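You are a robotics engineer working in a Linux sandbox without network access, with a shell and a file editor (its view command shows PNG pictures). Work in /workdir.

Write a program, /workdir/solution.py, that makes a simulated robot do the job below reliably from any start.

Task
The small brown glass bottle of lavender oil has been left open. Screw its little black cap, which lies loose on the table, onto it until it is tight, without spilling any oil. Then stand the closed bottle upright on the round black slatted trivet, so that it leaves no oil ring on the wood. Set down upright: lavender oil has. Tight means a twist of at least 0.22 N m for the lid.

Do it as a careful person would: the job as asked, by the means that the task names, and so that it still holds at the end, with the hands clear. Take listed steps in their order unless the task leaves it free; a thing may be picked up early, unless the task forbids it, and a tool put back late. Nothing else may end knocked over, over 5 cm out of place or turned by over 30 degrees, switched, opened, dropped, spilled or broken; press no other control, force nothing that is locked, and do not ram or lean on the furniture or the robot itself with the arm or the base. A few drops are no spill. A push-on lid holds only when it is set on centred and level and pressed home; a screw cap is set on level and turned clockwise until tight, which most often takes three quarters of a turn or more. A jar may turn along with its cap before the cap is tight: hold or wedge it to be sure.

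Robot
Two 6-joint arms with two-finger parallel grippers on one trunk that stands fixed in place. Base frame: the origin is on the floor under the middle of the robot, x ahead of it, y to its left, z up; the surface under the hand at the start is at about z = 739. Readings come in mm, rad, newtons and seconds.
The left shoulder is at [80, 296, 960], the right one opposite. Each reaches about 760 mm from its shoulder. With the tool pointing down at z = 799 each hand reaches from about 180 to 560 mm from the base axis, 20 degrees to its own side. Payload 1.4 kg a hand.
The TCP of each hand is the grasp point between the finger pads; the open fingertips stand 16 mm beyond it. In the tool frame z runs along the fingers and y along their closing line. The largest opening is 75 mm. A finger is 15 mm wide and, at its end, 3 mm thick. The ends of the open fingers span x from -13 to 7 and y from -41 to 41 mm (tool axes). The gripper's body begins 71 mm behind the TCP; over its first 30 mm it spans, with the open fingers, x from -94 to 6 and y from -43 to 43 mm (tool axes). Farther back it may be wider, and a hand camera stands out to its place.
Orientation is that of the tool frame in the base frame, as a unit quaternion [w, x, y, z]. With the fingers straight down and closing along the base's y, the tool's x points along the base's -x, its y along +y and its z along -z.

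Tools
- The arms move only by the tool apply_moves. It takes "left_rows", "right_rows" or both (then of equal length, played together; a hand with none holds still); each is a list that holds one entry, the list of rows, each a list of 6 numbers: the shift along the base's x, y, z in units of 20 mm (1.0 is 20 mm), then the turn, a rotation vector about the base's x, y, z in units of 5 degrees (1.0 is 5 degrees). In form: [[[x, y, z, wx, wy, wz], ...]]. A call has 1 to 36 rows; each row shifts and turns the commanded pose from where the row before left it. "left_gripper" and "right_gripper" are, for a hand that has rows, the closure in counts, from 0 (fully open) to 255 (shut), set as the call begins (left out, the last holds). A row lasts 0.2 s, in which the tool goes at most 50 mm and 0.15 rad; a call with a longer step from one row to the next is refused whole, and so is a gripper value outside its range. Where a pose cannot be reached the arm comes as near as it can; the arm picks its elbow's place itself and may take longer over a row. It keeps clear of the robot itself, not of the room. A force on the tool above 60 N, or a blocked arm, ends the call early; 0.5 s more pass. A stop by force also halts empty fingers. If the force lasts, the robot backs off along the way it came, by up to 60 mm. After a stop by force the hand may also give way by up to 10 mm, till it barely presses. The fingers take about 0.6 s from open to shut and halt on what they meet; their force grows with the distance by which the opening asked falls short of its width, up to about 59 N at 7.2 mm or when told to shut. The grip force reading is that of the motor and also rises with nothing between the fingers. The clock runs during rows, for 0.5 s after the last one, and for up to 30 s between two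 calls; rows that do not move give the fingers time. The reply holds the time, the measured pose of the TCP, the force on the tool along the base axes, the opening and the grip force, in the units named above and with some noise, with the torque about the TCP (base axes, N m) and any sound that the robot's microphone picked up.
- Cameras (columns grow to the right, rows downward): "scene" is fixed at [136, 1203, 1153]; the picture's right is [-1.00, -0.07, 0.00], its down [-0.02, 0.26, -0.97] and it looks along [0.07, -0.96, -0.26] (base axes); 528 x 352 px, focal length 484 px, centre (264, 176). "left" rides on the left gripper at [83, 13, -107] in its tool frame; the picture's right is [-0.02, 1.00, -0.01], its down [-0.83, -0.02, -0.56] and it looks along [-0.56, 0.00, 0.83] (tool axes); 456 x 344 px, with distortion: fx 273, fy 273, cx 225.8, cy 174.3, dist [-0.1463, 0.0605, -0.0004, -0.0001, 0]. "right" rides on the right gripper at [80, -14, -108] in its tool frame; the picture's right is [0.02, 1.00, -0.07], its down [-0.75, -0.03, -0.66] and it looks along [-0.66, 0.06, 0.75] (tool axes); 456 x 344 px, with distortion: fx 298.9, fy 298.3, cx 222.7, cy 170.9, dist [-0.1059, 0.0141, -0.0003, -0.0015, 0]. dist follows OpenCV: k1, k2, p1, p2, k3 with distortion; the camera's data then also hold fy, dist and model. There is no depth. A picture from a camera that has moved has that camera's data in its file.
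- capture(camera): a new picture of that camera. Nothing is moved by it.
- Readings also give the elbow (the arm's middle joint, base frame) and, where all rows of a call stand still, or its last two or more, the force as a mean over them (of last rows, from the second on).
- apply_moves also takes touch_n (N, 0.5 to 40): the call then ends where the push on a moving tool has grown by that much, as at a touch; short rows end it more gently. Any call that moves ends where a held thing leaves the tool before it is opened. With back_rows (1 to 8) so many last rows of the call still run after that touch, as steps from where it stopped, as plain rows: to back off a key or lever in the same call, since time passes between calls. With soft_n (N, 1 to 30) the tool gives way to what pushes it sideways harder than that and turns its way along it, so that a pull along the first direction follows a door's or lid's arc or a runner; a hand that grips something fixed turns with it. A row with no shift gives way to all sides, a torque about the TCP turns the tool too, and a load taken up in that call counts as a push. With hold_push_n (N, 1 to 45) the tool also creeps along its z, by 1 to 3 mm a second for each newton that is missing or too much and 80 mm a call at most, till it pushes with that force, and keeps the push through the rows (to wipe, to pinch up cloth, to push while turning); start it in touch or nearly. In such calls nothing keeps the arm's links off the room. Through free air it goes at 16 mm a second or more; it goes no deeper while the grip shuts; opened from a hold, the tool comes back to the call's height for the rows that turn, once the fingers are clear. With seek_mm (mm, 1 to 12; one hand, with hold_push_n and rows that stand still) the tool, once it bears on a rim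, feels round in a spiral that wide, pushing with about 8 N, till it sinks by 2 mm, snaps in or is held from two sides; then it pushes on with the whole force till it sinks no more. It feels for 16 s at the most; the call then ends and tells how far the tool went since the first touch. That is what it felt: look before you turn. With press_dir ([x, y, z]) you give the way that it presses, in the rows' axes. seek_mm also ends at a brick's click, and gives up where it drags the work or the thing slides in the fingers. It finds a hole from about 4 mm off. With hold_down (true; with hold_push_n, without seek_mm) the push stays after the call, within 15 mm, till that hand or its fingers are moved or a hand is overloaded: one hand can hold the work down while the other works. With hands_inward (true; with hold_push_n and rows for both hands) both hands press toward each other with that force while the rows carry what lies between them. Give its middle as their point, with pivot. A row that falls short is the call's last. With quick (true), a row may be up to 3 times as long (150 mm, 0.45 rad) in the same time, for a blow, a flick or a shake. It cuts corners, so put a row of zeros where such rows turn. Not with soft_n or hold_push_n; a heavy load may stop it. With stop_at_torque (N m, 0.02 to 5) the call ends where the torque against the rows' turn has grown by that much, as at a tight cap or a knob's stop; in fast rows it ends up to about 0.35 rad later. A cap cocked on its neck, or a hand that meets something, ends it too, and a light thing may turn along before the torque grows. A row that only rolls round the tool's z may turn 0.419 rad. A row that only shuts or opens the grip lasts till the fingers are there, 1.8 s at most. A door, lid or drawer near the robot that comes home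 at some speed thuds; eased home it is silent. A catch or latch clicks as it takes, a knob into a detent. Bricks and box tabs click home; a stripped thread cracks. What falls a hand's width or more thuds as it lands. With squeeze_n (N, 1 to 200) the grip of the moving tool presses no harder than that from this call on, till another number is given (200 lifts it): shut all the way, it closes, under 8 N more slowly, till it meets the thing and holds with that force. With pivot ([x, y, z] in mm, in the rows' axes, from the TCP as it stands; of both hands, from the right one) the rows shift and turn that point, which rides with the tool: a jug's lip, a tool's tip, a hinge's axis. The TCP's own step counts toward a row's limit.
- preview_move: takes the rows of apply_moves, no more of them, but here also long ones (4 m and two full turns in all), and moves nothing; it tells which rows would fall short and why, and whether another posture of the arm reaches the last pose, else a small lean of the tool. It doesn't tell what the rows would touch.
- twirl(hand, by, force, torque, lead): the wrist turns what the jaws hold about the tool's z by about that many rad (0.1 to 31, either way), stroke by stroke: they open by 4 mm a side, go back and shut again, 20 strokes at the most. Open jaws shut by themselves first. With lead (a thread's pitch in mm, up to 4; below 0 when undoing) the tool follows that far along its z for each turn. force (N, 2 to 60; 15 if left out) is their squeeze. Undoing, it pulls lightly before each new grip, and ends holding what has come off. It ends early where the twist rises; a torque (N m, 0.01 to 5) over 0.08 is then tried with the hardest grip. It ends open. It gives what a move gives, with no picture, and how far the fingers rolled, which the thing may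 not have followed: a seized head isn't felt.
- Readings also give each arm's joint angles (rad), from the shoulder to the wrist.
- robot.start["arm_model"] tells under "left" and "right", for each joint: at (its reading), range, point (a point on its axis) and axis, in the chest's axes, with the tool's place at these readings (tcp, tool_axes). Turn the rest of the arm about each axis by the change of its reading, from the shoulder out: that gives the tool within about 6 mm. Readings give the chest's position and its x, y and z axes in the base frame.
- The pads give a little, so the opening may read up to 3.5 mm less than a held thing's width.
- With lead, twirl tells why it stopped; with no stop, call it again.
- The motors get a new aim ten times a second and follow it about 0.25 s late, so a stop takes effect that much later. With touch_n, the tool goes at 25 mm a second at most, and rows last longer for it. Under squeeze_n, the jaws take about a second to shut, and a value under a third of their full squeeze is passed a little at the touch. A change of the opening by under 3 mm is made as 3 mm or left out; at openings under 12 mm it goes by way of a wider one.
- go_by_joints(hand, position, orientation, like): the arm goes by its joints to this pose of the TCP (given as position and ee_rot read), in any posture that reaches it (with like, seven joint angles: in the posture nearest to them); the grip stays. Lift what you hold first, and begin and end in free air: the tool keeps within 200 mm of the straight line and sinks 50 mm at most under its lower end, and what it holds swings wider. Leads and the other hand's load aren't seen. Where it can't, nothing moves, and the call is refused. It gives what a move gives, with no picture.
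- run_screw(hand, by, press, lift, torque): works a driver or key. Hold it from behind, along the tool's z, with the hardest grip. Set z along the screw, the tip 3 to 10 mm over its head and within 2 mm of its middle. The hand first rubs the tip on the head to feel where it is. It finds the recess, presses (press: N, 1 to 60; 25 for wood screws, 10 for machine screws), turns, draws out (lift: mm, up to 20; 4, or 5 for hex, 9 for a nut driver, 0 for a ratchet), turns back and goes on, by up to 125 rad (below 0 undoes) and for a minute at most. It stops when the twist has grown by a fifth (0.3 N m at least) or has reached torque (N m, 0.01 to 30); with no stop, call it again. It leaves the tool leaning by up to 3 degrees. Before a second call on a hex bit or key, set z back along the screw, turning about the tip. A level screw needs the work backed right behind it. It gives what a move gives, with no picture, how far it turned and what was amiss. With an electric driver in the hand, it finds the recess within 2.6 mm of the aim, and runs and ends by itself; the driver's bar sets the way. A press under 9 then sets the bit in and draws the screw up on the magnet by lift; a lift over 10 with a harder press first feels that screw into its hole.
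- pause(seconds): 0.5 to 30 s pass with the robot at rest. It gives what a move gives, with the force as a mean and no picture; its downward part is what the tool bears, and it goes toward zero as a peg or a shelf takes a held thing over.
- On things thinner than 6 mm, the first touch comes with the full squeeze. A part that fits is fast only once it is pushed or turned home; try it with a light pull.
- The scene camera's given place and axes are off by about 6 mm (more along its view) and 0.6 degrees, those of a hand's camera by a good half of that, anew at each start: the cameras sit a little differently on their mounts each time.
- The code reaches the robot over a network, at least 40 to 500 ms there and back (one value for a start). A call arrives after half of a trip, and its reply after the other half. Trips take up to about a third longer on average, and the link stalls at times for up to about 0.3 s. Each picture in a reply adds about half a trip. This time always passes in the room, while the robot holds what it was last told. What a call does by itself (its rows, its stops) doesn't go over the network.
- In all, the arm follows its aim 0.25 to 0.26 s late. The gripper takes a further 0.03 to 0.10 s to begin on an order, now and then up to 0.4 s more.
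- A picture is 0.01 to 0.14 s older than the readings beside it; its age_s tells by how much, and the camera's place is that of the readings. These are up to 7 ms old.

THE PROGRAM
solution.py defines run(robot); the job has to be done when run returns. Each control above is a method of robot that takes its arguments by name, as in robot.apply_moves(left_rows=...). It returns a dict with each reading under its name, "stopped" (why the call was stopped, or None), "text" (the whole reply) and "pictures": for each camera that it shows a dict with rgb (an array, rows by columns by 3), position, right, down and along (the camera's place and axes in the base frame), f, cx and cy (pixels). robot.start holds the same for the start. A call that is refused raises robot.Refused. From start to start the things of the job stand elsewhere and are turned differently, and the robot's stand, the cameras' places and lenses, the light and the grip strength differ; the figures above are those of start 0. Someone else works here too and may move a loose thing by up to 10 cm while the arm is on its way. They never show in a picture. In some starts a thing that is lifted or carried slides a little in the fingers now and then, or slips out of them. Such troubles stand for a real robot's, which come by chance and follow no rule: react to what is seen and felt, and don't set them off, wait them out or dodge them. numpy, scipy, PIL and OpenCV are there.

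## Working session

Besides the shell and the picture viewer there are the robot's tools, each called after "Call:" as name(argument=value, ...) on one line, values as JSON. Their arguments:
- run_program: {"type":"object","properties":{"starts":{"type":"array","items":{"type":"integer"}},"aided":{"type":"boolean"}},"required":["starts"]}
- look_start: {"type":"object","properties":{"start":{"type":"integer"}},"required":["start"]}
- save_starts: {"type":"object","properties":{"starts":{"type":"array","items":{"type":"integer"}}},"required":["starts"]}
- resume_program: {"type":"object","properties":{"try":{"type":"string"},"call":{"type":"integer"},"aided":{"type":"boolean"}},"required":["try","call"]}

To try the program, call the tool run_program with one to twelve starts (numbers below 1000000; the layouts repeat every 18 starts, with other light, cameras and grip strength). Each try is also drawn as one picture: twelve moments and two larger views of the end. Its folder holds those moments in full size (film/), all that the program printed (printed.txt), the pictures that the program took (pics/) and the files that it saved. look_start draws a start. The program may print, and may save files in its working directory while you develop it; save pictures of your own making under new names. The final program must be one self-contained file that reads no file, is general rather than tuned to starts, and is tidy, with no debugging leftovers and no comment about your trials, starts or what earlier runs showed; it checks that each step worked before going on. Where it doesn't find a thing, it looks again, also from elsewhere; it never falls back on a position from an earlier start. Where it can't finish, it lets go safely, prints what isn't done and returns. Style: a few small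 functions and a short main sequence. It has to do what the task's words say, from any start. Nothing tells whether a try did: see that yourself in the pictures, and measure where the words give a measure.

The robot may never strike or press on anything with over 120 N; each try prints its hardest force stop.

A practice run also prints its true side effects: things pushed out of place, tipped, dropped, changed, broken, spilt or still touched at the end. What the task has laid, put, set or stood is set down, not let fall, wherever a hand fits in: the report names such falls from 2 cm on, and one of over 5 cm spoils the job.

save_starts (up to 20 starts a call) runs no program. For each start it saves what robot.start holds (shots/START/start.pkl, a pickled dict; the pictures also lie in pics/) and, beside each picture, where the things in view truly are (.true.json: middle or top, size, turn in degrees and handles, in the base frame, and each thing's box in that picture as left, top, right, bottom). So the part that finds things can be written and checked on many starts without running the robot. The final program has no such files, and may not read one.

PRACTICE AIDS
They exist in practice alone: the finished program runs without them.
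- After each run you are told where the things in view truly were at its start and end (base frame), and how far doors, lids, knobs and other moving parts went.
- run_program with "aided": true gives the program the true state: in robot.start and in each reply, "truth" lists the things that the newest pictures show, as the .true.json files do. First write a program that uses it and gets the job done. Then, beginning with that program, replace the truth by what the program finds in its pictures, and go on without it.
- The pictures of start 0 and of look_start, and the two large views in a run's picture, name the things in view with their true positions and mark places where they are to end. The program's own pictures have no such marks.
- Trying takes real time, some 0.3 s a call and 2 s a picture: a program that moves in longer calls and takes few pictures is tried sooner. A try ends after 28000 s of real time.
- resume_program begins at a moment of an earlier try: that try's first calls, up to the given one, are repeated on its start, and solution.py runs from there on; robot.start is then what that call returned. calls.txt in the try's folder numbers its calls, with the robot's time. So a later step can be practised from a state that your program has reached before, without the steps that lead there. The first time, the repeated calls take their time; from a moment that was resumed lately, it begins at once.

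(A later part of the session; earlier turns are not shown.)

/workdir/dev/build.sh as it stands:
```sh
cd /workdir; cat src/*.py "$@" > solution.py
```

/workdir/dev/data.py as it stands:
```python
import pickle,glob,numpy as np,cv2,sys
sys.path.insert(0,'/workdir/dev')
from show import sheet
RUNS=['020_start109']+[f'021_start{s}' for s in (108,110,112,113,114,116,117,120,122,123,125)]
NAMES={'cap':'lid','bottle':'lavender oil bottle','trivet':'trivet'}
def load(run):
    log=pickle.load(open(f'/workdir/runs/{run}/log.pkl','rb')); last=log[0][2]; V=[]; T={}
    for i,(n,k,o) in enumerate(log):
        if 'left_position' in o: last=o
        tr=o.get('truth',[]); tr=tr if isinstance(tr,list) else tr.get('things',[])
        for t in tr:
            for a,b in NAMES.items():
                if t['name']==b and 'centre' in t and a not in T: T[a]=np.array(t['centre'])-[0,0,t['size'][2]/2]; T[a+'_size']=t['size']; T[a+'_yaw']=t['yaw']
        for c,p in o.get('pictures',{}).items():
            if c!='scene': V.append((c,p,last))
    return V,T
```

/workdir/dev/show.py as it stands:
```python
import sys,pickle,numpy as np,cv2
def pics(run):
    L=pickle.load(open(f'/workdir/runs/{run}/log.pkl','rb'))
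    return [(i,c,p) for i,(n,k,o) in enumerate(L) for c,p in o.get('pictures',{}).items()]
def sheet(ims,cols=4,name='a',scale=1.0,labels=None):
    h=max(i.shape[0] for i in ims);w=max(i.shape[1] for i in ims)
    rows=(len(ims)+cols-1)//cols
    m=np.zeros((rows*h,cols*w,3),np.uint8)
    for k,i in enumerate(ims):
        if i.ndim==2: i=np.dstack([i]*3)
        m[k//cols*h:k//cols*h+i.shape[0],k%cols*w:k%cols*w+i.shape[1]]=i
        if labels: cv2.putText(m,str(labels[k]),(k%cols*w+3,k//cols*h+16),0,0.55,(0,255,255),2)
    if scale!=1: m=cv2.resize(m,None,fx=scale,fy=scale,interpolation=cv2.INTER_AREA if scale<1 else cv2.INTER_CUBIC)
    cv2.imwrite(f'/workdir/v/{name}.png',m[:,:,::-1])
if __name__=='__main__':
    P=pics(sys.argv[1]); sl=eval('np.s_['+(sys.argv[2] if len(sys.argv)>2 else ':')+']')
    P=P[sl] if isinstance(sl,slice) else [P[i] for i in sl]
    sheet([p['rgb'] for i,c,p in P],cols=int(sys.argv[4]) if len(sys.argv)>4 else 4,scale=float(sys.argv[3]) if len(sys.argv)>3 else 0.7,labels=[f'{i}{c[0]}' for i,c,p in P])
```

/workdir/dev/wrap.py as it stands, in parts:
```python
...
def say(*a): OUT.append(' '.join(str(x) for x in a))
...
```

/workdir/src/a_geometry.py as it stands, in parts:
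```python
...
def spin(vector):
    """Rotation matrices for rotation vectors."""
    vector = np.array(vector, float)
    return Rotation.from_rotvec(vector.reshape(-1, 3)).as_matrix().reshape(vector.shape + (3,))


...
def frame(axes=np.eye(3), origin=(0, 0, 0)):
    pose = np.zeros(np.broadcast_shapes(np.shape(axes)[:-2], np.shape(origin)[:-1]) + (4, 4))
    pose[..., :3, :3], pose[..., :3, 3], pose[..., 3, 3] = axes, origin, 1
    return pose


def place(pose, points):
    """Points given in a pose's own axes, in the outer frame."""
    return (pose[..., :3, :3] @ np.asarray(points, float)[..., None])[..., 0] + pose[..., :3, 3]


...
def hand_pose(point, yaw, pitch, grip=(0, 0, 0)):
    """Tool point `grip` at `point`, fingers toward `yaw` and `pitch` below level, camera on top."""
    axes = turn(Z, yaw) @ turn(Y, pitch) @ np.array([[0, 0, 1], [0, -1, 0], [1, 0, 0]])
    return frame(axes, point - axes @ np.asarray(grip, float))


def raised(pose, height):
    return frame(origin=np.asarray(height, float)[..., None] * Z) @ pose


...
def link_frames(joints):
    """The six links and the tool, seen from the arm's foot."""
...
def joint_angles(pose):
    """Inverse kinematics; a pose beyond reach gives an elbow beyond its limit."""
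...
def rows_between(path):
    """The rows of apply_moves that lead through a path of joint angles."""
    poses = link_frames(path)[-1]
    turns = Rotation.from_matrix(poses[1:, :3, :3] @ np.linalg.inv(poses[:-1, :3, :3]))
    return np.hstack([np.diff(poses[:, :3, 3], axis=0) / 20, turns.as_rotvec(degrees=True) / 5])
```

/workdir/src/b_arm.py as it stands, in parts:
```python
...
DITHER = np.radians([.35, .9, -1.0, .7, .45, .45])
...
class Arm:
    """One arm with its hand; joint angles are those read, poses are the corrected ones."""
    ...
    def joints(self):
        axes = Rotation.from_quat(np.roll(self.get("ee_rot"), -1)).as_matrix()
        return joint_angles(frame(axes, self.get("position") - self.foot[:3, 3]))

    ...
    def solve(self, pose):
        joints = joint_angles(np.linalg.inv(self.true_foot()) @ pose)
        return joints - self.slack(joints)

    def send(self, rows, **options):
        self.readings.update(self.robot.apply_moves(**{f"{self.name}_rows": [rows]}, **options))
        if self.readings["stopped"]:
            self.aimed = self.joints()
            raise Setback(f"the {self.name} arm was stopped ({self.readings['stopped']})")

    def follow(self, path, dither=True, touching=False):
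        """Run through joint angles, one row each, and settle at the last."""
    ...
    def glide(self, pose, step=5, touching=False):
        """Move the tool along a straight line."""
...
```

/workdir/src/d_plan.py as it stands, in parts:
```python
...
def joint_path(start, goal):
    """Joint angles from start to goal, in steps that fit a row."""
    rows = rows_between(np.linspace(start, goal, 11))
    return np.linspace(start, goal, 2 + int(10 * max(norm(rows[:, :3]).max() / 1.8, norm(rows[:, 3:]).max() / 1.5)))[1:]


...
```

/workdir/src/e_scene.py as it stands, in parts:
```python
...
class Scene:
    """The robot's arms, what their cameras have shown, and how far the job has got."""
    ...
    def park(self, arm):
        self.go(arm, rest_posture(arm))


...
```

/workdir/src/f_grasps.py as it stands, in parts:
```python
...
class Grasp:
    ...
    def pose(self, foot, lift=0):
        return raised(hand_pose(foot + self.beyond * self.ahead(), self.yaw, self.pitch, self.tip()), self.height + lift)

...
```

```bash
cd /workdir/dev
cat > t10.py <<'E'
from t5 import *
np.set_printoptions(precision=2)
def cmds(run):
    log=pickle.load(open(f'/workdir/runs/{run}/log.pkl','rb')); out=[]
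    for name in ('left','right'):
        rd=dict(log[0][2]); A=Arm(None,rd,name); C=link_frames(A.joints())[-1]; q0=A.joints()
        for i,(n,k,o) in enumerate(log):
            if n=='apply_moves' and name+'_rows' in k:
                if 'out of reach' in o['text']: break
                for r in np.array(k[name+'_rows'][0]): C=frame(spin(np.radians(5*r[3:]))@C[:3,:3],C[:3,3]+20*r[:3])
                rd.update(o); q=joint_angles(C)
                if 2<len(k[name+'_rows'][0])<36: out.append((name,i,q,A.joints(),q-q0,place(A.pose(),[0,0,16])[2]))
                q0=q
    return out
if __name__=='__main__':
  for run in ('024_start143','024_start118','024_start115','024_start111'):
   O=cmds(run)
   for name in ('left','right'):
    D=[o for o in O if o[0]==name and o[5]>850]
    q=np.array([o[2] for o in D]); m=np.array([o[3] for o in D]); dq=np.array([o[4] for o in D]); lag=np.degrees(m-q)
    a=m[:,1]; b=a+m[:,2]; c=b+m[:,3]
    G=np.column_stack([np.ones(len(a)),np.sin(a),np.cos(b),np.sin(b),np.cos(c),np.sin(c),np.cos(c)*np.cos(m[:,4])])
    s=''
    for j in range(4):
        sg=np.sign(dq[:,j])*(abs(dq[:,j])>.04); ok=sg!=0
        x=np.linalg.lstsq(np.column_stack([G,sg])[ok],lag[ok,j],rcond=None)[0]; g=G@x[:-1]
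        M=np.column_stack([G,sg,sg*(g-g.mean())])[ok]; x=np.linalg.lstsq(M,lag[ok,j],rcond=None)[0]
        s+=f' | j{j} sag {g.min():.1f}..{g.max():.1f} hyst {x[-2]:.2f} {x[-1]:+.2f}/deg res {np.std(lag[ok,j]-M@x):.2f}'
    print(run[-3:],name[0],len(D),s)
E
python3 t10.py
python3 - <<'E'
from show import *
P=[p for p in pics('024_start118') if p[0] in (243,322,476)]+[p for p in pics('024_start143') if p[0] in (442,)]+[p for p in pics('024_start115') if p[0] in (95,100)]
sheet([p['rgb'] for i,c,p in P],cols=3,scale=.8,labels=[f'{i}{c[0]}' for i,c,p in P])
E
```

```text
143 l 58  | j0 sag -0.1..0.4 hyst 0.02 -0.15/deg res 0.14 | j1 sag -0.3..0.2 hyst -0.11 -0.27/deg res 0.20 | j2 sag -0.0..0.4 hyst 0.08 -1.29/deg res 0.31 | j3 sag -0.3..0.6 hyst 0.10 -0.74/deg res 0.28
143 r 59  | j0 sag -0.1..0.5 hyst -0.12 -2.27/deg res 0.12 | j1 sag -0.2..1.1 hyst -0.11 +0.83/deg res 0.27 | j2 sag -2.7..0.6 hyst -0.10 -0.63/deg res 0.46 | j3 sag -0.4..1.2 hyst -0.04 +0.66/deg res 0.28
118 l 73  | j0 sag -0.2..0.6 hyst -0.13 +0.42/deg res 0.11 | j1 sag -0.3..0.2 hyst -0.18 +0.61/deg res 0.25 | j2 sag -0.2..0.6 hyst -0.06 -0.14/deg res 0.36 | j3 sag -0.6..0.8 hyst -0.32 -0.34/deg res 0.17
118 r 52  | j0 sag -0.1..0.3 hyst -0.16 -0.99/deg res 0.15 | j1 sag -0.3..0.5 hyst 0.02 -0.71/deg res 0.24 | j2 sag -0.3..0.4 hyst -0.13 +0.04/deg res 0.29 | j3 sag -0.4..0.3 hyst 0.09 +0.41/deg res 0.20
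115 l 58  | j0 sag -0.1..0.0 hyst -0.03 -0.01/deg res 0.09 | j1 sag -0.6..0.4 hyst 0.08 -0.47/deg res 0.19 | j2 sag 0.0..0.9 hyst -0.05 -1.00/deg res 0.39 | j3 sag -0.9..0.4 hyst 0.01 +0.35/deg res 0.28
115 r 19  | j0 sag -0.6..0.2 hyst -0.12 +1.19/deg res 0.04 | j1 sag -0.3..0.2 hyst -0.02 +0.53/deg res 0.08 | j2 sag 0.1..0.6 hyst 0.35 +3.57/deg res 0.11 | j3 sag -0.4..-0.0 hyst -1.14 +6.56/deg res 0.00
111 l 25  | j0 sag -0.2..0.6 hyst -0.11 +0.01/deg res 0.04 | j1 sag -0.1..1.4 hyst -0.13 -0.42/deg res 0.08 | j2 sag -0.2..0.3 hyst 0.28 -1.71/deg res 0.18 | j3 sag -0.3..0.3 hyst 0.06 +0.80/deg res 0.17
111 r 16  | j0 sag -0.1..0.1 hyst -0.36 +4.23/deg res 0.08 | j1 sag -0.3..0.4 hyst -0.10 -0.88/deg res 0.08 | j2 sag -1.5..0.5 hyst -0.01 -0.91/deg res 0.10 | j3 sag -1.0..1.4 hyst 17.66 +81.46/deg res 0.06
```

View /workdir/v/a.png

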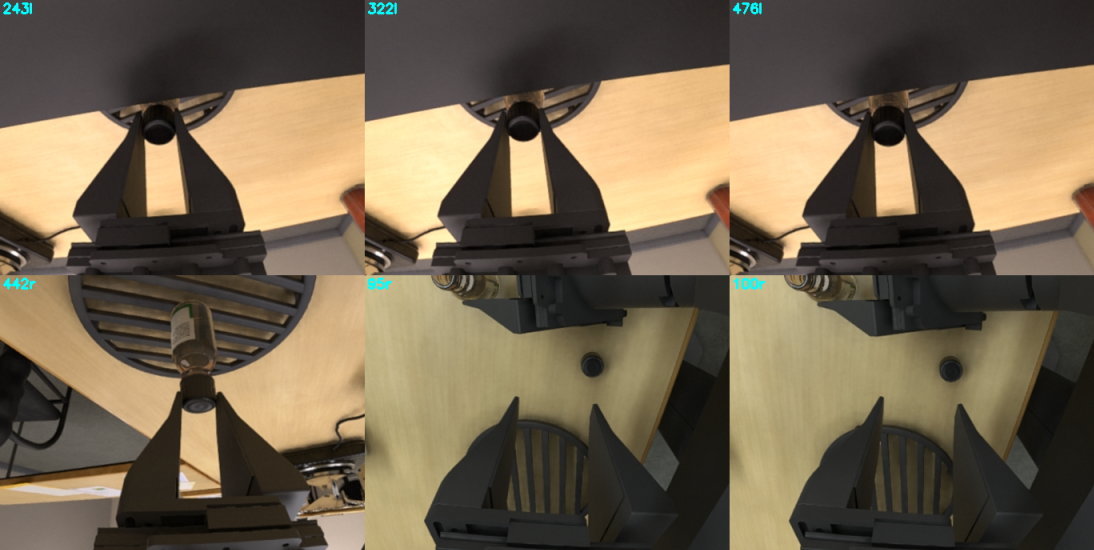

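```bash
cd /workdir && cat > dev/e9.py <<'E'
def run(robot):
    S=Scene(robot)
    for a in S.arms: S.park(a)
    sched={'c1.0':np.ones(6),'c1.3':np.ones(6)*1.3,'1.6-.6':np.linspace(1.6,.6,10),'2-.6':np.linspace(2,.6,14),'2.4-.8':np.linspace(2.4,.8,9)}
    for a in S.arms[1:]:
        for p,yaw,pitch in (((290,-90,860),130,73),((570,-50,860),90,73),((660,-20,860),205,140)):
            q=a.solve(hand_pose(np.array(p,float),yaw,pitch)); a.follow(joint_path(a.aimed,a.solve(hand_pose(np.array(p)+[-20.,0,90],yaw,pitch))),dither=False); a.follow(joint_path(a.aimed,q),dither=False); q=a.aimed
            for name,amp in sched.items():
                R=[]
                for s in (1,-1):
                    off=np.r_[np.linspace(0,2.5,4),np.linspace(2.5,0,6)]*s
                    off=np.r_[off,amp*(-1.)**np.arange(len(amp))[::-1],0]
                    a.send(rows_between(q+np.outer(off,DITHER)).tolist()); R.append((np.degrees(a.joints()-q),a.pose()[:3,3]))
                say(p[0],name,'dead',(50*(R[0][0]-R[1][0])).astype(int),'mid',(50*(R[0][0]+R[1][0])).astype(int),'mm',(R[0][1]-R[1][1])/2)
            a.glide(raised(a.pose(),60),step=15)
E
bash dev/build.sh dev/e9.py dev/wrap.py
```

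```text
(no output)
```

Call:
run_program(starts=[115], aided=true)

```text
start 115: the program ran to its end; ended at 173 s after 41 calls; force stops 0; side effects: none; picture: runs/025_start115/film.png
truly, at the start (base frame, mm): lavender oil bottle middle [344.0, -199.0, 783.0], turned 133.0 degrees; trivet top [312.0, 45.0, 762.0], turned -82.0 degrees; trivet middle [312.0, 45.0, 752.0], turned -82.0 degrees; wooden spoon middle [579.0, -352.0, 905.0], turned -146.0 degrees; small cooking pot middle [535.0, -359.0, 854.0], turned 90.0 degrees; lid middle [264.0, -117.0, 752.0], turned 49.0 degrees; glass water bottle middle [245.0, -578.0, 887.0], turned 66.0 degrees; double hot plate middle [553.0, -501.0, 776.0], turned 97.0 degrees; wooden spoon middle [599.0, -617.0, 905.0], turned -152.0 degrees; double hot plate plug middle [614.0, -5.0, 795.0], turned 0.0 degrees; double hot plate cord middle [572.0, -122.0, 752.0]; wide cooking pot middle [570.0, -643.0, 854.0], turned 90.0 degrees; plant oils leaflet middle [-13.0, -436.0, 743.0], its own corners [[68.0, -551.0, 743.0], [111.0, -371.0, 743.0], [-93.0, -322.0, 743.0], [-136.0, -502.0, 743.0]], 100% lying open; glass jar middle [265.0, -752.0, 808.0], turned -3.0 degrees
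truly, at the end (base frame, mm): lavender oil bottle middle [344.0, -199.0, 783.0], turned 133.0 degrees; trivet top [312.0, 45.0, 762.0], turned -82.0 degrees; double hot plate plug middle [614.0, -5.0, 795.0], turned 0.0 degrees; double hot plate cord middle [572.0, -122.0, 752.0]; jam jar middle [582.0, 380.0, 804.0], turned 135.0 degrees; trivet middle [312.0, 45.0, 752.0], turned -82.0 degrees; wooden spoon middle [579.0, -352.0, 905.0], turned -146.0 degrees; small cooking pot middle [535.0, -359.0, 854.0], turned 90.0 degrees; lid middle [264.0, -117.0, 752.0], turned 49.0 degrees
```

```bash
cd /workdir && cat runs/025*/notes.txt | cut -c1-150
```

```text
290 c1.0 dead [  8   7   8 -10   1   7] mid [  0  23 -34  35   2  -3] mm [-0.5  0.3 -0.7]
290 c1.3 dead [  0  -8   2 -23   1   3] mid [ -6  44 -38   4  13   6] mm [0.8 0.4 0.3]
290 1.6-.6 dead [ 4  0  2 10 -3 -4] mid [  4  38 -10   0  15  -2] mm [-0.6 -0.1 -0.1]
290 2-.6 dead [ -9 -10  16 -10  -4  15] mid [ 4 38 -9  2 25 16] mm [ 0.1 -0.6 -0.1]
290 2.4-.8 dead [  6  -4   9 -20 -12  20] mid [  1  52 -45  20  16   1] mm [ 0.2  0.2 -0.4]
!! 17 ["right hand out of reach, approached as far as the arm can: row 3 (row 3: the arm can't take that pose from this posture; short by 9.0 mm and 0
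570 c1.0 dead [   6  161 -311  167   -2   -4] mid [ -33  121 -165  107   -6  -26] mm [-0.4  0.4 -0.9]
570 c1.3 dead [   9  102 -257  141    0   -5] mid [ -31  194 -218  141    5  -39] mm [-0.2  0.9  2.2]
570 1.6-.6 dead [ 0 22 -2  8  4 -3] mid [ -43  143 -210  145    2  -46] mm [-0.7 -0.  -2. ]
570 2-.6 dead [  0 -82  72 -39 -15  14] mid [ -52  141 -156   97    7  -47] mm [ 1.  -0.1  4.1]
570 2.4-.8 dead [ -4  48 -83  42   2   3] mid [ -47  198 -393  227    0  -51] mm [ 0.1 -0.3 -0.7]
660 c1.0 dead [ -7  23 -13   9   5   4] mid [ 12  39 -45   7  -6  28] mm [ 0.1 -0.7 -1.9]
660 c1.3 dead [ -4  19  -7 -13  -3  12] mid [ 16  48 -58  32 -16  29] mm [ 0.6 -0.4 -1.2]
660 1.6-.6 dead [ -1  11   7  -3 -12   7] mid [  1  55  11 -43  -2  15] mm [-0.1 -0.6 -1.7]
660 2-.6 dead [-6 -2  0  7 13 -6] mid [ 4 27  0  0 -1 25] mm [-0.  -0.4  0.2]
660 2.4-.8 dead [  2   7  17  -9  -5 -11] mid [  5  61 -91  50  -4  16] mm [-0.4 -0.2 -1.8]
```

```bash
cd /workdir && wc -l src/* && cat dev/build.sh && cat dev/wrap.py && cat src/a_geometry.py src/b_arm.py
```

```text
   98 src/a_geometry.py
   92 src/b_arm.py
  223 src/c_vision.py
   98 src/d_plan.py
  104 src/e_scene.py
  120 src/f_grasps.py
  204 src/g_steps.py
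  939 total
cd /workdir; cat src/*.py "$@" > solution.py


# ---- practice wrapper
import pickle, traceback, time
np.set_printoptions(precision=1, suppress=True, linewidth=170)
TRUE = {}
NAMES = {'cap': 'lid', 'bottle': 'lavender oil bottle', 'trivet': 'trivet'}
OUT = []
def say(*a): OUT.append(' '.join(str(x) for x in a))
class Log:
    def __init__(s, robot):
        s.r = robot; s.log = [("start", {}, robot.start)]; s.Refused = robot.Refused; s.start = robot.start
    def __getattr__(s, n):
        def f(**k):
            o = getattr(s.r, n)(**k); s.log.append((n, k, o))
            ex=[l for l in o['text'].split('\n') if not l.startswith(('left_','right_','time','chest','taken','right joints','left joints','stops so far'))]
            if n=='apply_moves' and ex: say('!!',len(s.log)-1,str(ex)[:250])
            for a, b in NAMES.items():
                t = truth(o, b)
                if t: TRUE[a] = dict(t, foot=np.array(t['centre']) - [0, 0, {'cap': 9, 'bottle': 40}.get(a, t['size'][2] / 2)])
            return o
        return f
def truth(o, name):
    for t in o.get("truth", []) if isinstance(o.get("truth"), list) else (o.get("truth") or {}).get("things", []):
        if t["name"] == name and "centre" in t: return t
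def tr(n): return f"{n[0].upper()}{TRUE[n]['foot']} t{TRUE[n].get('tilt')} y{TRUE[n].get('yaw')}" if n in TRUE else ''
def note(tag, *a):
    aided = bool(LOG.start.get('truth')); n = len(LOG.log) - 1
    if tag == 'survey':
        say(n, tag, *[f"{t.name}{t.foot} n{len(t.sightings)}" + (f" e{t.foot - TRUE[t.name]['foot']}" if t.name in TRUE else '') for t in a[0].things()])
    elif tag == 'recheck':
        _, arm, t, s = a; say(n, tag, arm.name[0], t.name, f'{s.score:.2f} s{s.size:.2f}', s.foot - t.foot)
    elif tag in ('carry', 'station'):
        say(n, tag, round(a[0]), *[f"{g.arm.name[0]} p{g.pitch} y{g.yaw:.0f}" if isinstance(g, Grasp) else g for g in a[1:]])
    elif tag == 'twists': say(n, tag, 5 * len(a[0]) - 15, f'max free {max(a[0][:-5]):.2f}', ' '.join(f'{100 * x:.0f}' for x in a[0][-6:]))
    elif tag == 'way':
        if a[0].min() < 8: say(n, tag, a[0][[0, a[0].argmin(), -1]])
    elif len(a) == 3 and isinstance(a[1], Arm):
        _, arm, t = a
        if aided: LOG.capture(camera=arm.name)
        ref = t.foot if isinstance(t, Thing) else t
        say(n, tag, arm.name[0], place(arm.pose(), [-7.5, 0, 16.5]) - ref, 'op', arm.get('opening'), 'Fz', arm.get('force')[2], *([tr(t.name)] if isinstance(t, Thing) else [tr('bottle'), tr('cap')]))
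    else: say(n, tag, *a)
_run = run
def run(robot):
    global LOG
    LOG = r = Log(robot)
    try: _run(r)
    except Exception: say(traceback.format_exc()[-900:]); print(traceback.format_exc()[-200:])
    open('notes.txt', 'w').write('\n'.join(OUT) + '\n')
    pickle.dump(r.log, open("log.pkl", "wb"))
"""Screw the black cap onto the lavender oil bottle, then stand the bottle on the trivet.

Lengths are in mm. Poses are 4 x 4 matrices; the geometric helpers take stacks of them.
"""
from contextlib import suppress
from dataclasses import dataclass, replace

import cv2
import numpy as np
from scipy import ndimage
from scipy.optimize import least_squares
from scipy.spatial.distance import cdist
from scipy.spatial.transform import Rotation

X, Y, Z = np.eye(3)


class Setback(Exception):
    """A step did not work out; the message says what was seen or felt."""


# ---------------------------------------------------------------- geometry

def spin(vector):
    """Rotation matrices for rotation vectors."""
    vector = np.array(vector, float)
    return Rotation.from_rotvec(vector.reshape(-1, 3)).as_matrix().reshape(vector.shape + (3,))


def turn(axis, degrees):
    return spin(np.radians(degrees)[..., None] * axis)


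def frame(axes=np.eye(3), origin=(0, 0, 0)):
    pose = np.zeros(np.broadcast_shapes(np.shape(axes)[:-2], np.shape(origin)[:-1]) + (4, 4))
    pose[..., :3, :3], pose[..., :3, 3], pose[..., 3, 3] = axes, origin, 1
    return pose


def place(pose, points):
    """Points given in a pose's own axes, in the outer frame."""
    return (pose[..., :3, :3] @ np.asarray(points, float)[..., None])[..., 0] + pose[..., :3, 3]


def norm(vectors):
    return np.linalg.norm(vectors, axis=-1)


def hand_pose(point, yaw, pitch, grip=(0, 0, 0)):
    """Tool point `grip` at `point`, fingers toward `yaw` and `pitch` below level, camera on top."""
    axes = turn(Z, yaw) @ turn(Y, pitch) @ np.array([[0, 0, 1], [0, -1, 0], [1, 0, 0]])
    return frame(axes, point - axes @ np.asarray(grip, float))


def raised(pose, height):
    return frame(origin=np.asarray(height, float)[..., None] * Z) @ pose


# ---------------------------------------------------------------- kinematics

JOINT_AXES = np.array([Z, Y, Y, Y, Z, X])
LINKS = np.array([[0, 0, 0], [20, 0, 0], [0, 0, 264], [245, 0, 60], [74, 0, 0], [0, 0, 0]])
FLANGE = frame(turn(Y, 90), [166.4, 0, -44])
JOINT_LOW = np.array([-2.0, -.6, -1.15, -1.536, -1.536, -2.059])
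JOINT_HIGH = np.array([2.0, 2.059, 1.483, 1.536, 1.536, 2.059])


def link_frames(joints):
    """The six links and the tool, seen from the arm's foot."""
    steps = frame(spin(joints[..., None] * JOINT_AXES), LINKS)
    frames = [steps[..., 0, :, :]]
    for i in range(1, 6):
        frames.append(frames[-1] @ steps[..., i, :, :])
    return frames + [frames[-1] @ FLANGE]


def joint_angles(pose):
    """Inverse kinematics; a pose beyond reach gives an elbow beyond its limit."""
    wrist = pose @ np.linalg.inv(FLANGE)
    x, y, z = np.moveaxis(wrist[..., :3, 3], -1, 0)
    yaw = np.arctan2(y, x)
    axes = spin(-yaw[..., None] * Z) @ wrist[..., :3, :3]
    pitch = np.arctan2(-axes[..., 2, 0], axes[..., 0, 0])
    out, up = np.hypot(x, y) - 20 - 74 * np.cos(pitch), z + 74 * np.sin(pitch)
    upper, fore = norm(LINKS[2:4])
    bend = np.arccos(np.clip((out**2 + up**2 - upper**2 - fore**2) / (2 * upper * fore), -1, 1))
    shoulder = np.arctan2(out, up) - np.arctan2(fore * np.sin(bend), upper + fore * np.cos(bend))
    elbow = bend - np.arctan2(245, 60)
    return np.stack([yaw, shoulder, elbow, pitch - shoulder - elbow,
                     np.arcsin(np.clip(axes[..., 1, 0], -1, 1)),
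                     np.arctan2(-axes[..., 1, 2], axes[..., 1, 1])], axis=-1)


def rows_between(path):
    """The rows of apply_moves that lead through a path of joint angles."""
    poses = link_frames(path)[-1]
    turns = Rotation.from_matrix(poses[1:, :3, :3] @ np.linalg.inv(poses[:-1, :3, :3]))
    return np.hstack([np.diff(poses[:, :3, 3], axis=0) / 20, turns.as_rotvec(degrees=True) / 5])


# ---------------------------------------------------------------- arms

# What the readings may be off by: foot shift and tilt, joint offsets, wrist sag, camera shift and turn.
ERROR_MEAN = np.array([0, 0, -2, 0, -1, 0, 0, .7, 0, 0, 0, 0, .7, .3, 0, 0, 0, 0, 0, 0])
ERROR_SPREAD = np.array([4, 3, 3, .4, .5, .1, .6, .7, .7, 3, 3, 3, .2, .2, 4, 4, 4, .4, .4, .4])
# A quiver as wide as each joint's friction band keeps the joints from sticking.
DITHER = np.radians([.35, .9, -1.0, .7, .45, .45])
SETTLE_ROWS = 6


class Arm:
    """One arm with its hand; joint angles are those read, poses are the corrected ones."""

    def __init__(self, robot, readings, name):
        self.robot, self.readings, self.name = robot, readings, name
        self.side = 1 if name == "left" else -1
        self.foot = frame(origin=[60, 300 * self.side, 960])
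        self.error = ERROR_MEAN
        self.aimed = self.joints()

    def get(self, reading):
        return np.array(self.readings[f"{self.name}_{reading}"])

    def joints(self):
        axes = Rotation.from_quat(np.roll(self.get("ee_rot"), -1)).as_matrix()
        return joint_angles(frame(axes, self.get("position") - self.foot[:3, 3]))

    def true_foot(self):
        shift = self.error[:3] + self.error[9] * np.array([3.7, 0, -.9])
        return self.foot @ frame(spin(np.radians(self.error[3:6])), shift)

    def slack(self, joints):
        pitch = joints[..., 1:4].sum(axis=-1)
        slack = self.error[6:12] + np.zeros_like(joints)
        slack[..., 3] += self.error[12] * np.cos(pitch)
        slack[..., 4] -= self.error[13] * np.sin(pitch) * np.sin(joints[..., 4])
        return np.radians(slack)

    def frames(self, joints):
        foot = self.true_foot()
        return [foot @ link for link in link_frames(joints + self.slack(joints))]

    def pose(self):
        return self.frames(self.joints())[-1]

    def solve(self, pose):
        joints = joint_angles(np.linalg.inv(self.true_foot()) @ pose)
        return joints - self.slack(joints)

    def send(self, rows, **options):
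        self.readings.update(self.robot.apply_moves(**{f"{self.name}_rows": [rows]}, **options))
        if self.readings["stopped"]:
            self.aimed = self.joints()
            raise Setback(f"the {self.name} arm was stopped ({self.readings['stopped']})")

    def follow(self, path, dither=True, touching=False):
        """Run through joint angles, one row each, and settle at the last."""
        path = np.vstack([path] + [path[-1]] * SETTLE_ROWS)
        togo = np.arange(len(path))[::-1]
        quiver = (-1)**togo * (togo > 0) * (dither | (togo < SETTLE_ROWS))
        rows = rows_between(np.vstack([self.aimed, path + np.outer(quiver, DITHER)]))
        for first in range(0, len(rows), 36):
            self.send(rows[first:first + 36].tolist())
        self.aimed = path[-1] if touching else self.joints()

    def glide(self, pose, step=5, touching=False):
        """Move the tool along a straight line."""
        start = self.frames(self.aimed)[-1]
        shift = pose[:3, 3] - start[:3, 3]
        swing = Rotation.from_matrix(pose[:3, :3] @ start[:3, :3].T).as_rotvec()
        share = np.linspace(0, 1, 2 + int(max(norm(shift), 80 * norm(swing)) / step))[1:, None]
        line = frame(spin(share * swing) @ start[:3, :3], start[:3, 3] + share * shift)
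        self.follow(self.solve(line), touching=touching)

    def settle_at(self, pose):
        """Reach a pose in free air, correcting for sag."""
        for _ in range(4):
            self.glide(pose)
            if norm(self.pose()[:3, 3] - pose[:3, 3]) < 1.2:
                break

    def grip(self, opening):
        self.send([[0.0] * 6] * 2, **{f"{self.name}_gripper": round(255 * (1 - opening / 75))})

    def release(self, opening, rise):
        """Ease off, open the fingers and rise."""
        self.glide(self.pose())
        self.grip(opening)
        if rise:
            self.glide(raised(self.pose(), rise))
```

```bash
cd /workdir && cat src/c_vision.py
```

```text
# ---------------------------------------------------------------- seeing

TABLE = 739  # roughly; the pictures tell the true height
NORMALS = (turn(Z, np.arange(0, 360, 10)) @ X)[:, :2]
FINGERTIPS = np.array([[5, -39.3, 16], [5, 39.3, 16]])
DISC = np.array([(x, y, 0) for x in range(-60, 61, 3) for y in range(-60, 61, 3) if np.hypot(x, y) <= 60])
WAVES = np.vstack([turn(Z, np.arange(0, 180, 2)) @ X * 2 * np.pi / pitch for pitch in range(15, 28)])


def sample(image, pixels, order=1):
    return ndimage.map_coordinates(image, [pixels[..., 1] - .5, pixels[..., 0] - .5], order=order, cval=np.nan)


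class View:
    """A hand camera's picture, with light and tints measured against the wooden table."""

    def __init__(self, arm, picture):
        self.arm, self.joints, self.opening = arm, arm.joints(), arm.get("opening")
        axes = Rotation.from_matrix(np.column_stack([picture[k] for k in ("right", "down", "along")])).as_matrix()
        self.mount = np.linalg.inv(arm.foot @ link_frames(self.joints)[-1]) @ frame(axes, picture["position"])
        self.focal = np.array([picture["f"], picture.get("fy", picture["f"])])
        self.centre = np.array([picture["cx"], picture["cy"]])
        self.lens = np.array(picture.get("dist", np.zeros(5)), float)
        red, green, blue = np.moveaxis(np.log(cv2.GaussianBlur(np.float32(picture["rgb"]), (0, 0), .7) + 12), -1, 0)
        tones = np.stack([(red + green) / 2, red - green, green - blue])
        likeness = tones[0] + 3 * tones[2]
        wood = np.median(tones[:, likeness >= np.percentile(likeness, 75)], axis=1)
        self.light, self.red, self.yellow = tones[0] - wood[0], tones[1] - wood[1], tones[2] / max(wood[2], .1)

    def bare_wood(self):
        wood = (abs(self.red + .02) < .06) & (abs(self.yellow - 1.04) < .26) & (self.light > -.9)
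        patches, _ = ndimage.label(ndimage.binary_erosion(wood, iterations=2))
        return np.float32((patches > 0) & (np.bincount(patches.ravel())[patches] > 4000))

    def true_mount(self):
        return self.mount @ frame(spin(np.radians(self.arm.error[17:])), self.arm.error[14:17])

    def camera(self):
        return self.arm.frames(self.joints)[-1] @ self.true_mount()

    def project(self, points, camera=None):
        camera = self.camera() if camera is None else camera
        local = (points - camera[:3, 3]) @ camera[:3, :3]
        x, y = np.moveaxis(local[..., :2] / np.maximum(local[..., 2:], 1), -1, 0)
        k1, k2, p1, p2, k3 = self.lens
        r2 = np.minimum(x * x + y * y, 2)
        gain = 1 + r2 * (k1 + r2 * (k2 + r2 * k3)) + 2 * (p1 * y + p2 * x) * (r2 < 2)
        return np.stack([x * gain + p2 * r2, y * gain + p1 * r2], axis=-1) * self.focal + self.centre

    def point_at(self, pixel, z):
        """Where the line of sight through a pixel is at height z."""
        camera = self.camera()
        flat = cv2.undistortPoints(((pixel - self.centre) / self.focal)[None, None], np.eye(3), self.lens)
        ray = camera[:3, :3] @ np.append(flat, 1)
        return camera[:3, 3] + ray * (z - camera[2, 3]) / ray[2]


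@dataclass(eq=False)
class Thing:
    """A round thing: the (radius, height) profile of its dark part, a test of its looks, and where it stands."""
    name: str
    profile: tuple
    looks_right: callable
    sure: float
    foot: np.ndarray = None
    size: float = 1
    sightings: tuple = ()

    def radius(self):
        return self.profile[0][0] * self.size

    def height(self):
        return self.profile[-1][1]

    def middle(self):
        return Z * np.mean([height for _, height in self.profile])

    def surface(self):
        ring = turn(Z, np.arange(0, 360, 4)) @ X
        return np.vstack([ring * radius * self.size + Z * height for radius, height in self.profile])


@dataclass
class Sighting:
    view: View
    foot: np.ndarray
    pixel: np.ndarray = None
    size: float = 1
    score: float = 0


def top_warmth(view, thing, foot):
    pixels = view.project(foot + thing.surface()[-90:] * [.8, .8, 1])
    return np.median(10 * sample(view.red, pixels) + sample(view.yellow, pixels))


def black_on_top(view, thing, foot):
    return top_warmth(view, thing, foot) < .45


def brown_on_top(view, thing, foot):
    return top_warmth(view, thing, foot) > .45


def stripes(view, thing, foot):
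    """Strength and phase, for each of WAVES, of the wood showing between slats."""
    wood = np.ma.masked_invalid(sample(view.yellow, view.project(foot + thing.middle() + DISC)))
    return np.exp(-1j * WAVES @ DISC.T) @ np.ma.filled(wood - wood.mean(), 0) / len(DISC)


def slatted(view, thing, foot):
    return abs(stripes(view, thing, foot)).max() > .06


def cap_shows_over_slats(view, top):
    """Whether there is a solid black patch at `top`, with less wood showing than all around it."""
    near, around = (sample(view.yellow, view.project(top + spread * DISC[::3, None] + .15 * DISC[::7])).mean(axis=1)
                    for spread in (.17, .6))
    note("top", np.nanmin(near), np.nanmedian(around))
    return np.nanmin(near) < np.nanmedian(around) - .2


CAP = Thing("cap", ((11.2, 0), (11.2, 17.5)), black_on_top, .8)
OPEN_BOTTLE = Thing("bottle", ((15.6, 38), (15.6, 47), (13.2, 54), (8.8, 77), (8.3, 80)), brown_on_top, .7)
CAPPED_BOTTLE = Thing("bottle", ((15.6, 38), (15.6, 47), (11.2, 84)), black_on_top, .7)
TRIVET = Thing("trivet", ((90, 12), (90, 16)), slatted, .4)


def outline(view, thing, foot):
    """The pixel of the thing's middle, and from there the outermost pixel along each of NORMALS."""
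    pixels = view.project(foot + np.vstack([thing.middle(), thing.surface()]))
    return pixels[0], pixels[np.argmax(pixels @ NORMALS.T, axis=0)] - pixels[0]


def match(view, thing, foot, reach):
    """Slide the outline by up to `reach` mm to where it best parts dark from bright; gives score and foot."""
    middle, rim = outline(view, thing, foot)
    radius = (rim * NORMALS).sum(axis=1).mean()
    if radius < 4 or (abs(middle - view.centre) > 1.4 * view.centre).any():
        return 0, foot
    band = np.clip(.16 * radius, 1.5, 6)
    steps = np.arange(0, reach * radius / thing.profile[0][0], band)
    spots = middle + np.stack(np.meshgrid(*[np.union1d(steps, -steps)] * 2), axis=-1).reshape(-1, 1, 2)
    inside, outside = (sample(view.light, spots + rim + way * band * NORMALS, 0) for way in (-1, 1))
    scores = np.nan_to_num(np.clip((outside - inside) / .5, -1, 1) * (outside > -1.1)).mean(axis=1)
    return scores.max(), view.point_at(spots[scores.argmax(), 0], (foot + thing.middle())[2]) - thing.middle()


def fit_edges(view, thing, foot):
    """Fit the outline's place and size to the nearest edges; the score is the share of it that is borne out."""
    size = 1
    for span in (.3, .2, .1):
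        middle, rim = outline(view, thing, foot)
        support = (rim * NORMALS).sum(axis=1)
        width = max(span * min(support.mean(), 35), 2)
        offsets = np.linspace(-width, width, 41)
        probes = (middle + size * rim)[:, None] + offsets[:, None] * NORMALS[:, None]
        inside, outside = (np.exp(sample(view.light, probes + way * NORMALS[:, None])) for way in (-1, 1))
        rise = np.nan_to_num(outside - inside)
        found, clear = offsets[rise.argmax(axis=1)], rise.max(axis=1) > .07
        terms, fit = np.column_stack([NORMALS, support / support.mean()]), np.zeros(3)
        for tolerance in (width, width / 2, width / 4, width / 5):
            weights = clear / (1 + ((found - terms @ fit) / tolerance)**2)**2
            fit = np.linalg.solve(terms.T * weights @ terms + np.diag([.01, .01, .3]), terms.T * weights @ found)
        pixel, size = middle + fit[:2], size + fit[2] / support.mean()
        foot = view.point_at(pixel, (foot + thing.middle())[2]) - thing.middle()
    share = np.mean(clear & (abs(found - terms @ fit) < .6 + .025 * support.mean()))
    alike = share > .3 and abs(size - 1) < .17 and thing.looks_right(view, thing, foot)
    return Sighting(view, foot, pixel, size * thing.size, share * alike)


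def sight(view, thing, feet, reach):
    """The best sighting of the thing within `reach` mm of any of the given places."""
    matches = sorted((match(view, thing, foot, reach) for foot in feet), key=lambda m: -m[0])
    sightings = [fit_edges(view, thing, foot) for score, foot in matches[:4] if score > .25]
    return max(sightings, key=lambda s: s.score, default=Sighting(view, feet[0]))


def locate(thing, views, feet, reach):
    """Put the thing where most views agree that it stands; gives their summed scores."""
    seen = [s for s in (sight(view, thing, feet, reach) for view in views) if s.score > thing.sure]
    groups = [[other for other in seen if norm(other.foot - s.foot) < 60] for s in seen]
    thing.sightings = tuple(max(groups, key=lambda group: sum(s.score for s in group), default=()))
    if seen:
        thing.foot = np.median([s.foot for s in thing.sightings], axis=0)
    return sum(s.score for s in thing.sightings)


def find_fingertips(views):
    """Pixels of the open fingertips: the ends of what stays dark in all of one hand's views."""
    rows, columns = np.nonzero(cv2.resize(np.max([view.light for view in views], axis=0), None, fx=3, fy=3) < -.6)
    dark = (np.column_stack([columns, rows]) + .5) / 3
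    tips = []
    for tip in FINGERTIPS:
        end, back = views[0].project(np.array([tip, tip * [1, 1.04, 0]]), views[0].mount)
        near = dark[norm(dark - end) < 30]
        along = near @ (end - back) / norm(end - back)
        tips.append(near[along > along.max() - 1].mean(axis=0) if len(near) else end)
    return np.array(tips)


def calibrate(arms, views, things):
    """Fit the arms' errors, the things' places and the table's height to all sightings."""
    groups = [[view for view in views if view.arm is arm and view.opening > 73] for arm in arms]
    tips = [(group[0], find_fingertips(group)) for group in groups if len(group) > 3]

    def misfits(values):
        for arm, part in zip(arms, values[:40].reshape(2, -1)):
            arm.error = ERROR_MEAN + ERROR_SPREAD * part
        errors = [np.ravel(view.project(FINGERTIPS, view.true_mount()) - pixels) / 1.5 for view, pixels in tips]
        cameras = {view: view.camera() for view in views}
        for thing, spot in zip(things, values[41:].reshape(-1, 2)):
            thing.foot = np.append(spot, values[40])
            middle = thing.foot + thing.middle()
            errors += [(s.view.project(middle, cameras[s.view]) - s.pixel) * s.score**3 / .7 for s in thing.sightings]
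        errors = np.concatenate(errors)
        return np.concatenate([errors / (1 + (errors / 3)**2)**.3, values[:40], [(values[40] - TABLE) / 10]])

    start = [(arm.error - ERROR_MEAN) / ERROR_SPREAD for arm in arms]
    start += [things[0].foot[2:]] + [thing.foot[:2] for thing in things]
    misfits(least_squares(misfits, np.concatenate(start), ftol=3e-3, max_nfev=25).x)
```

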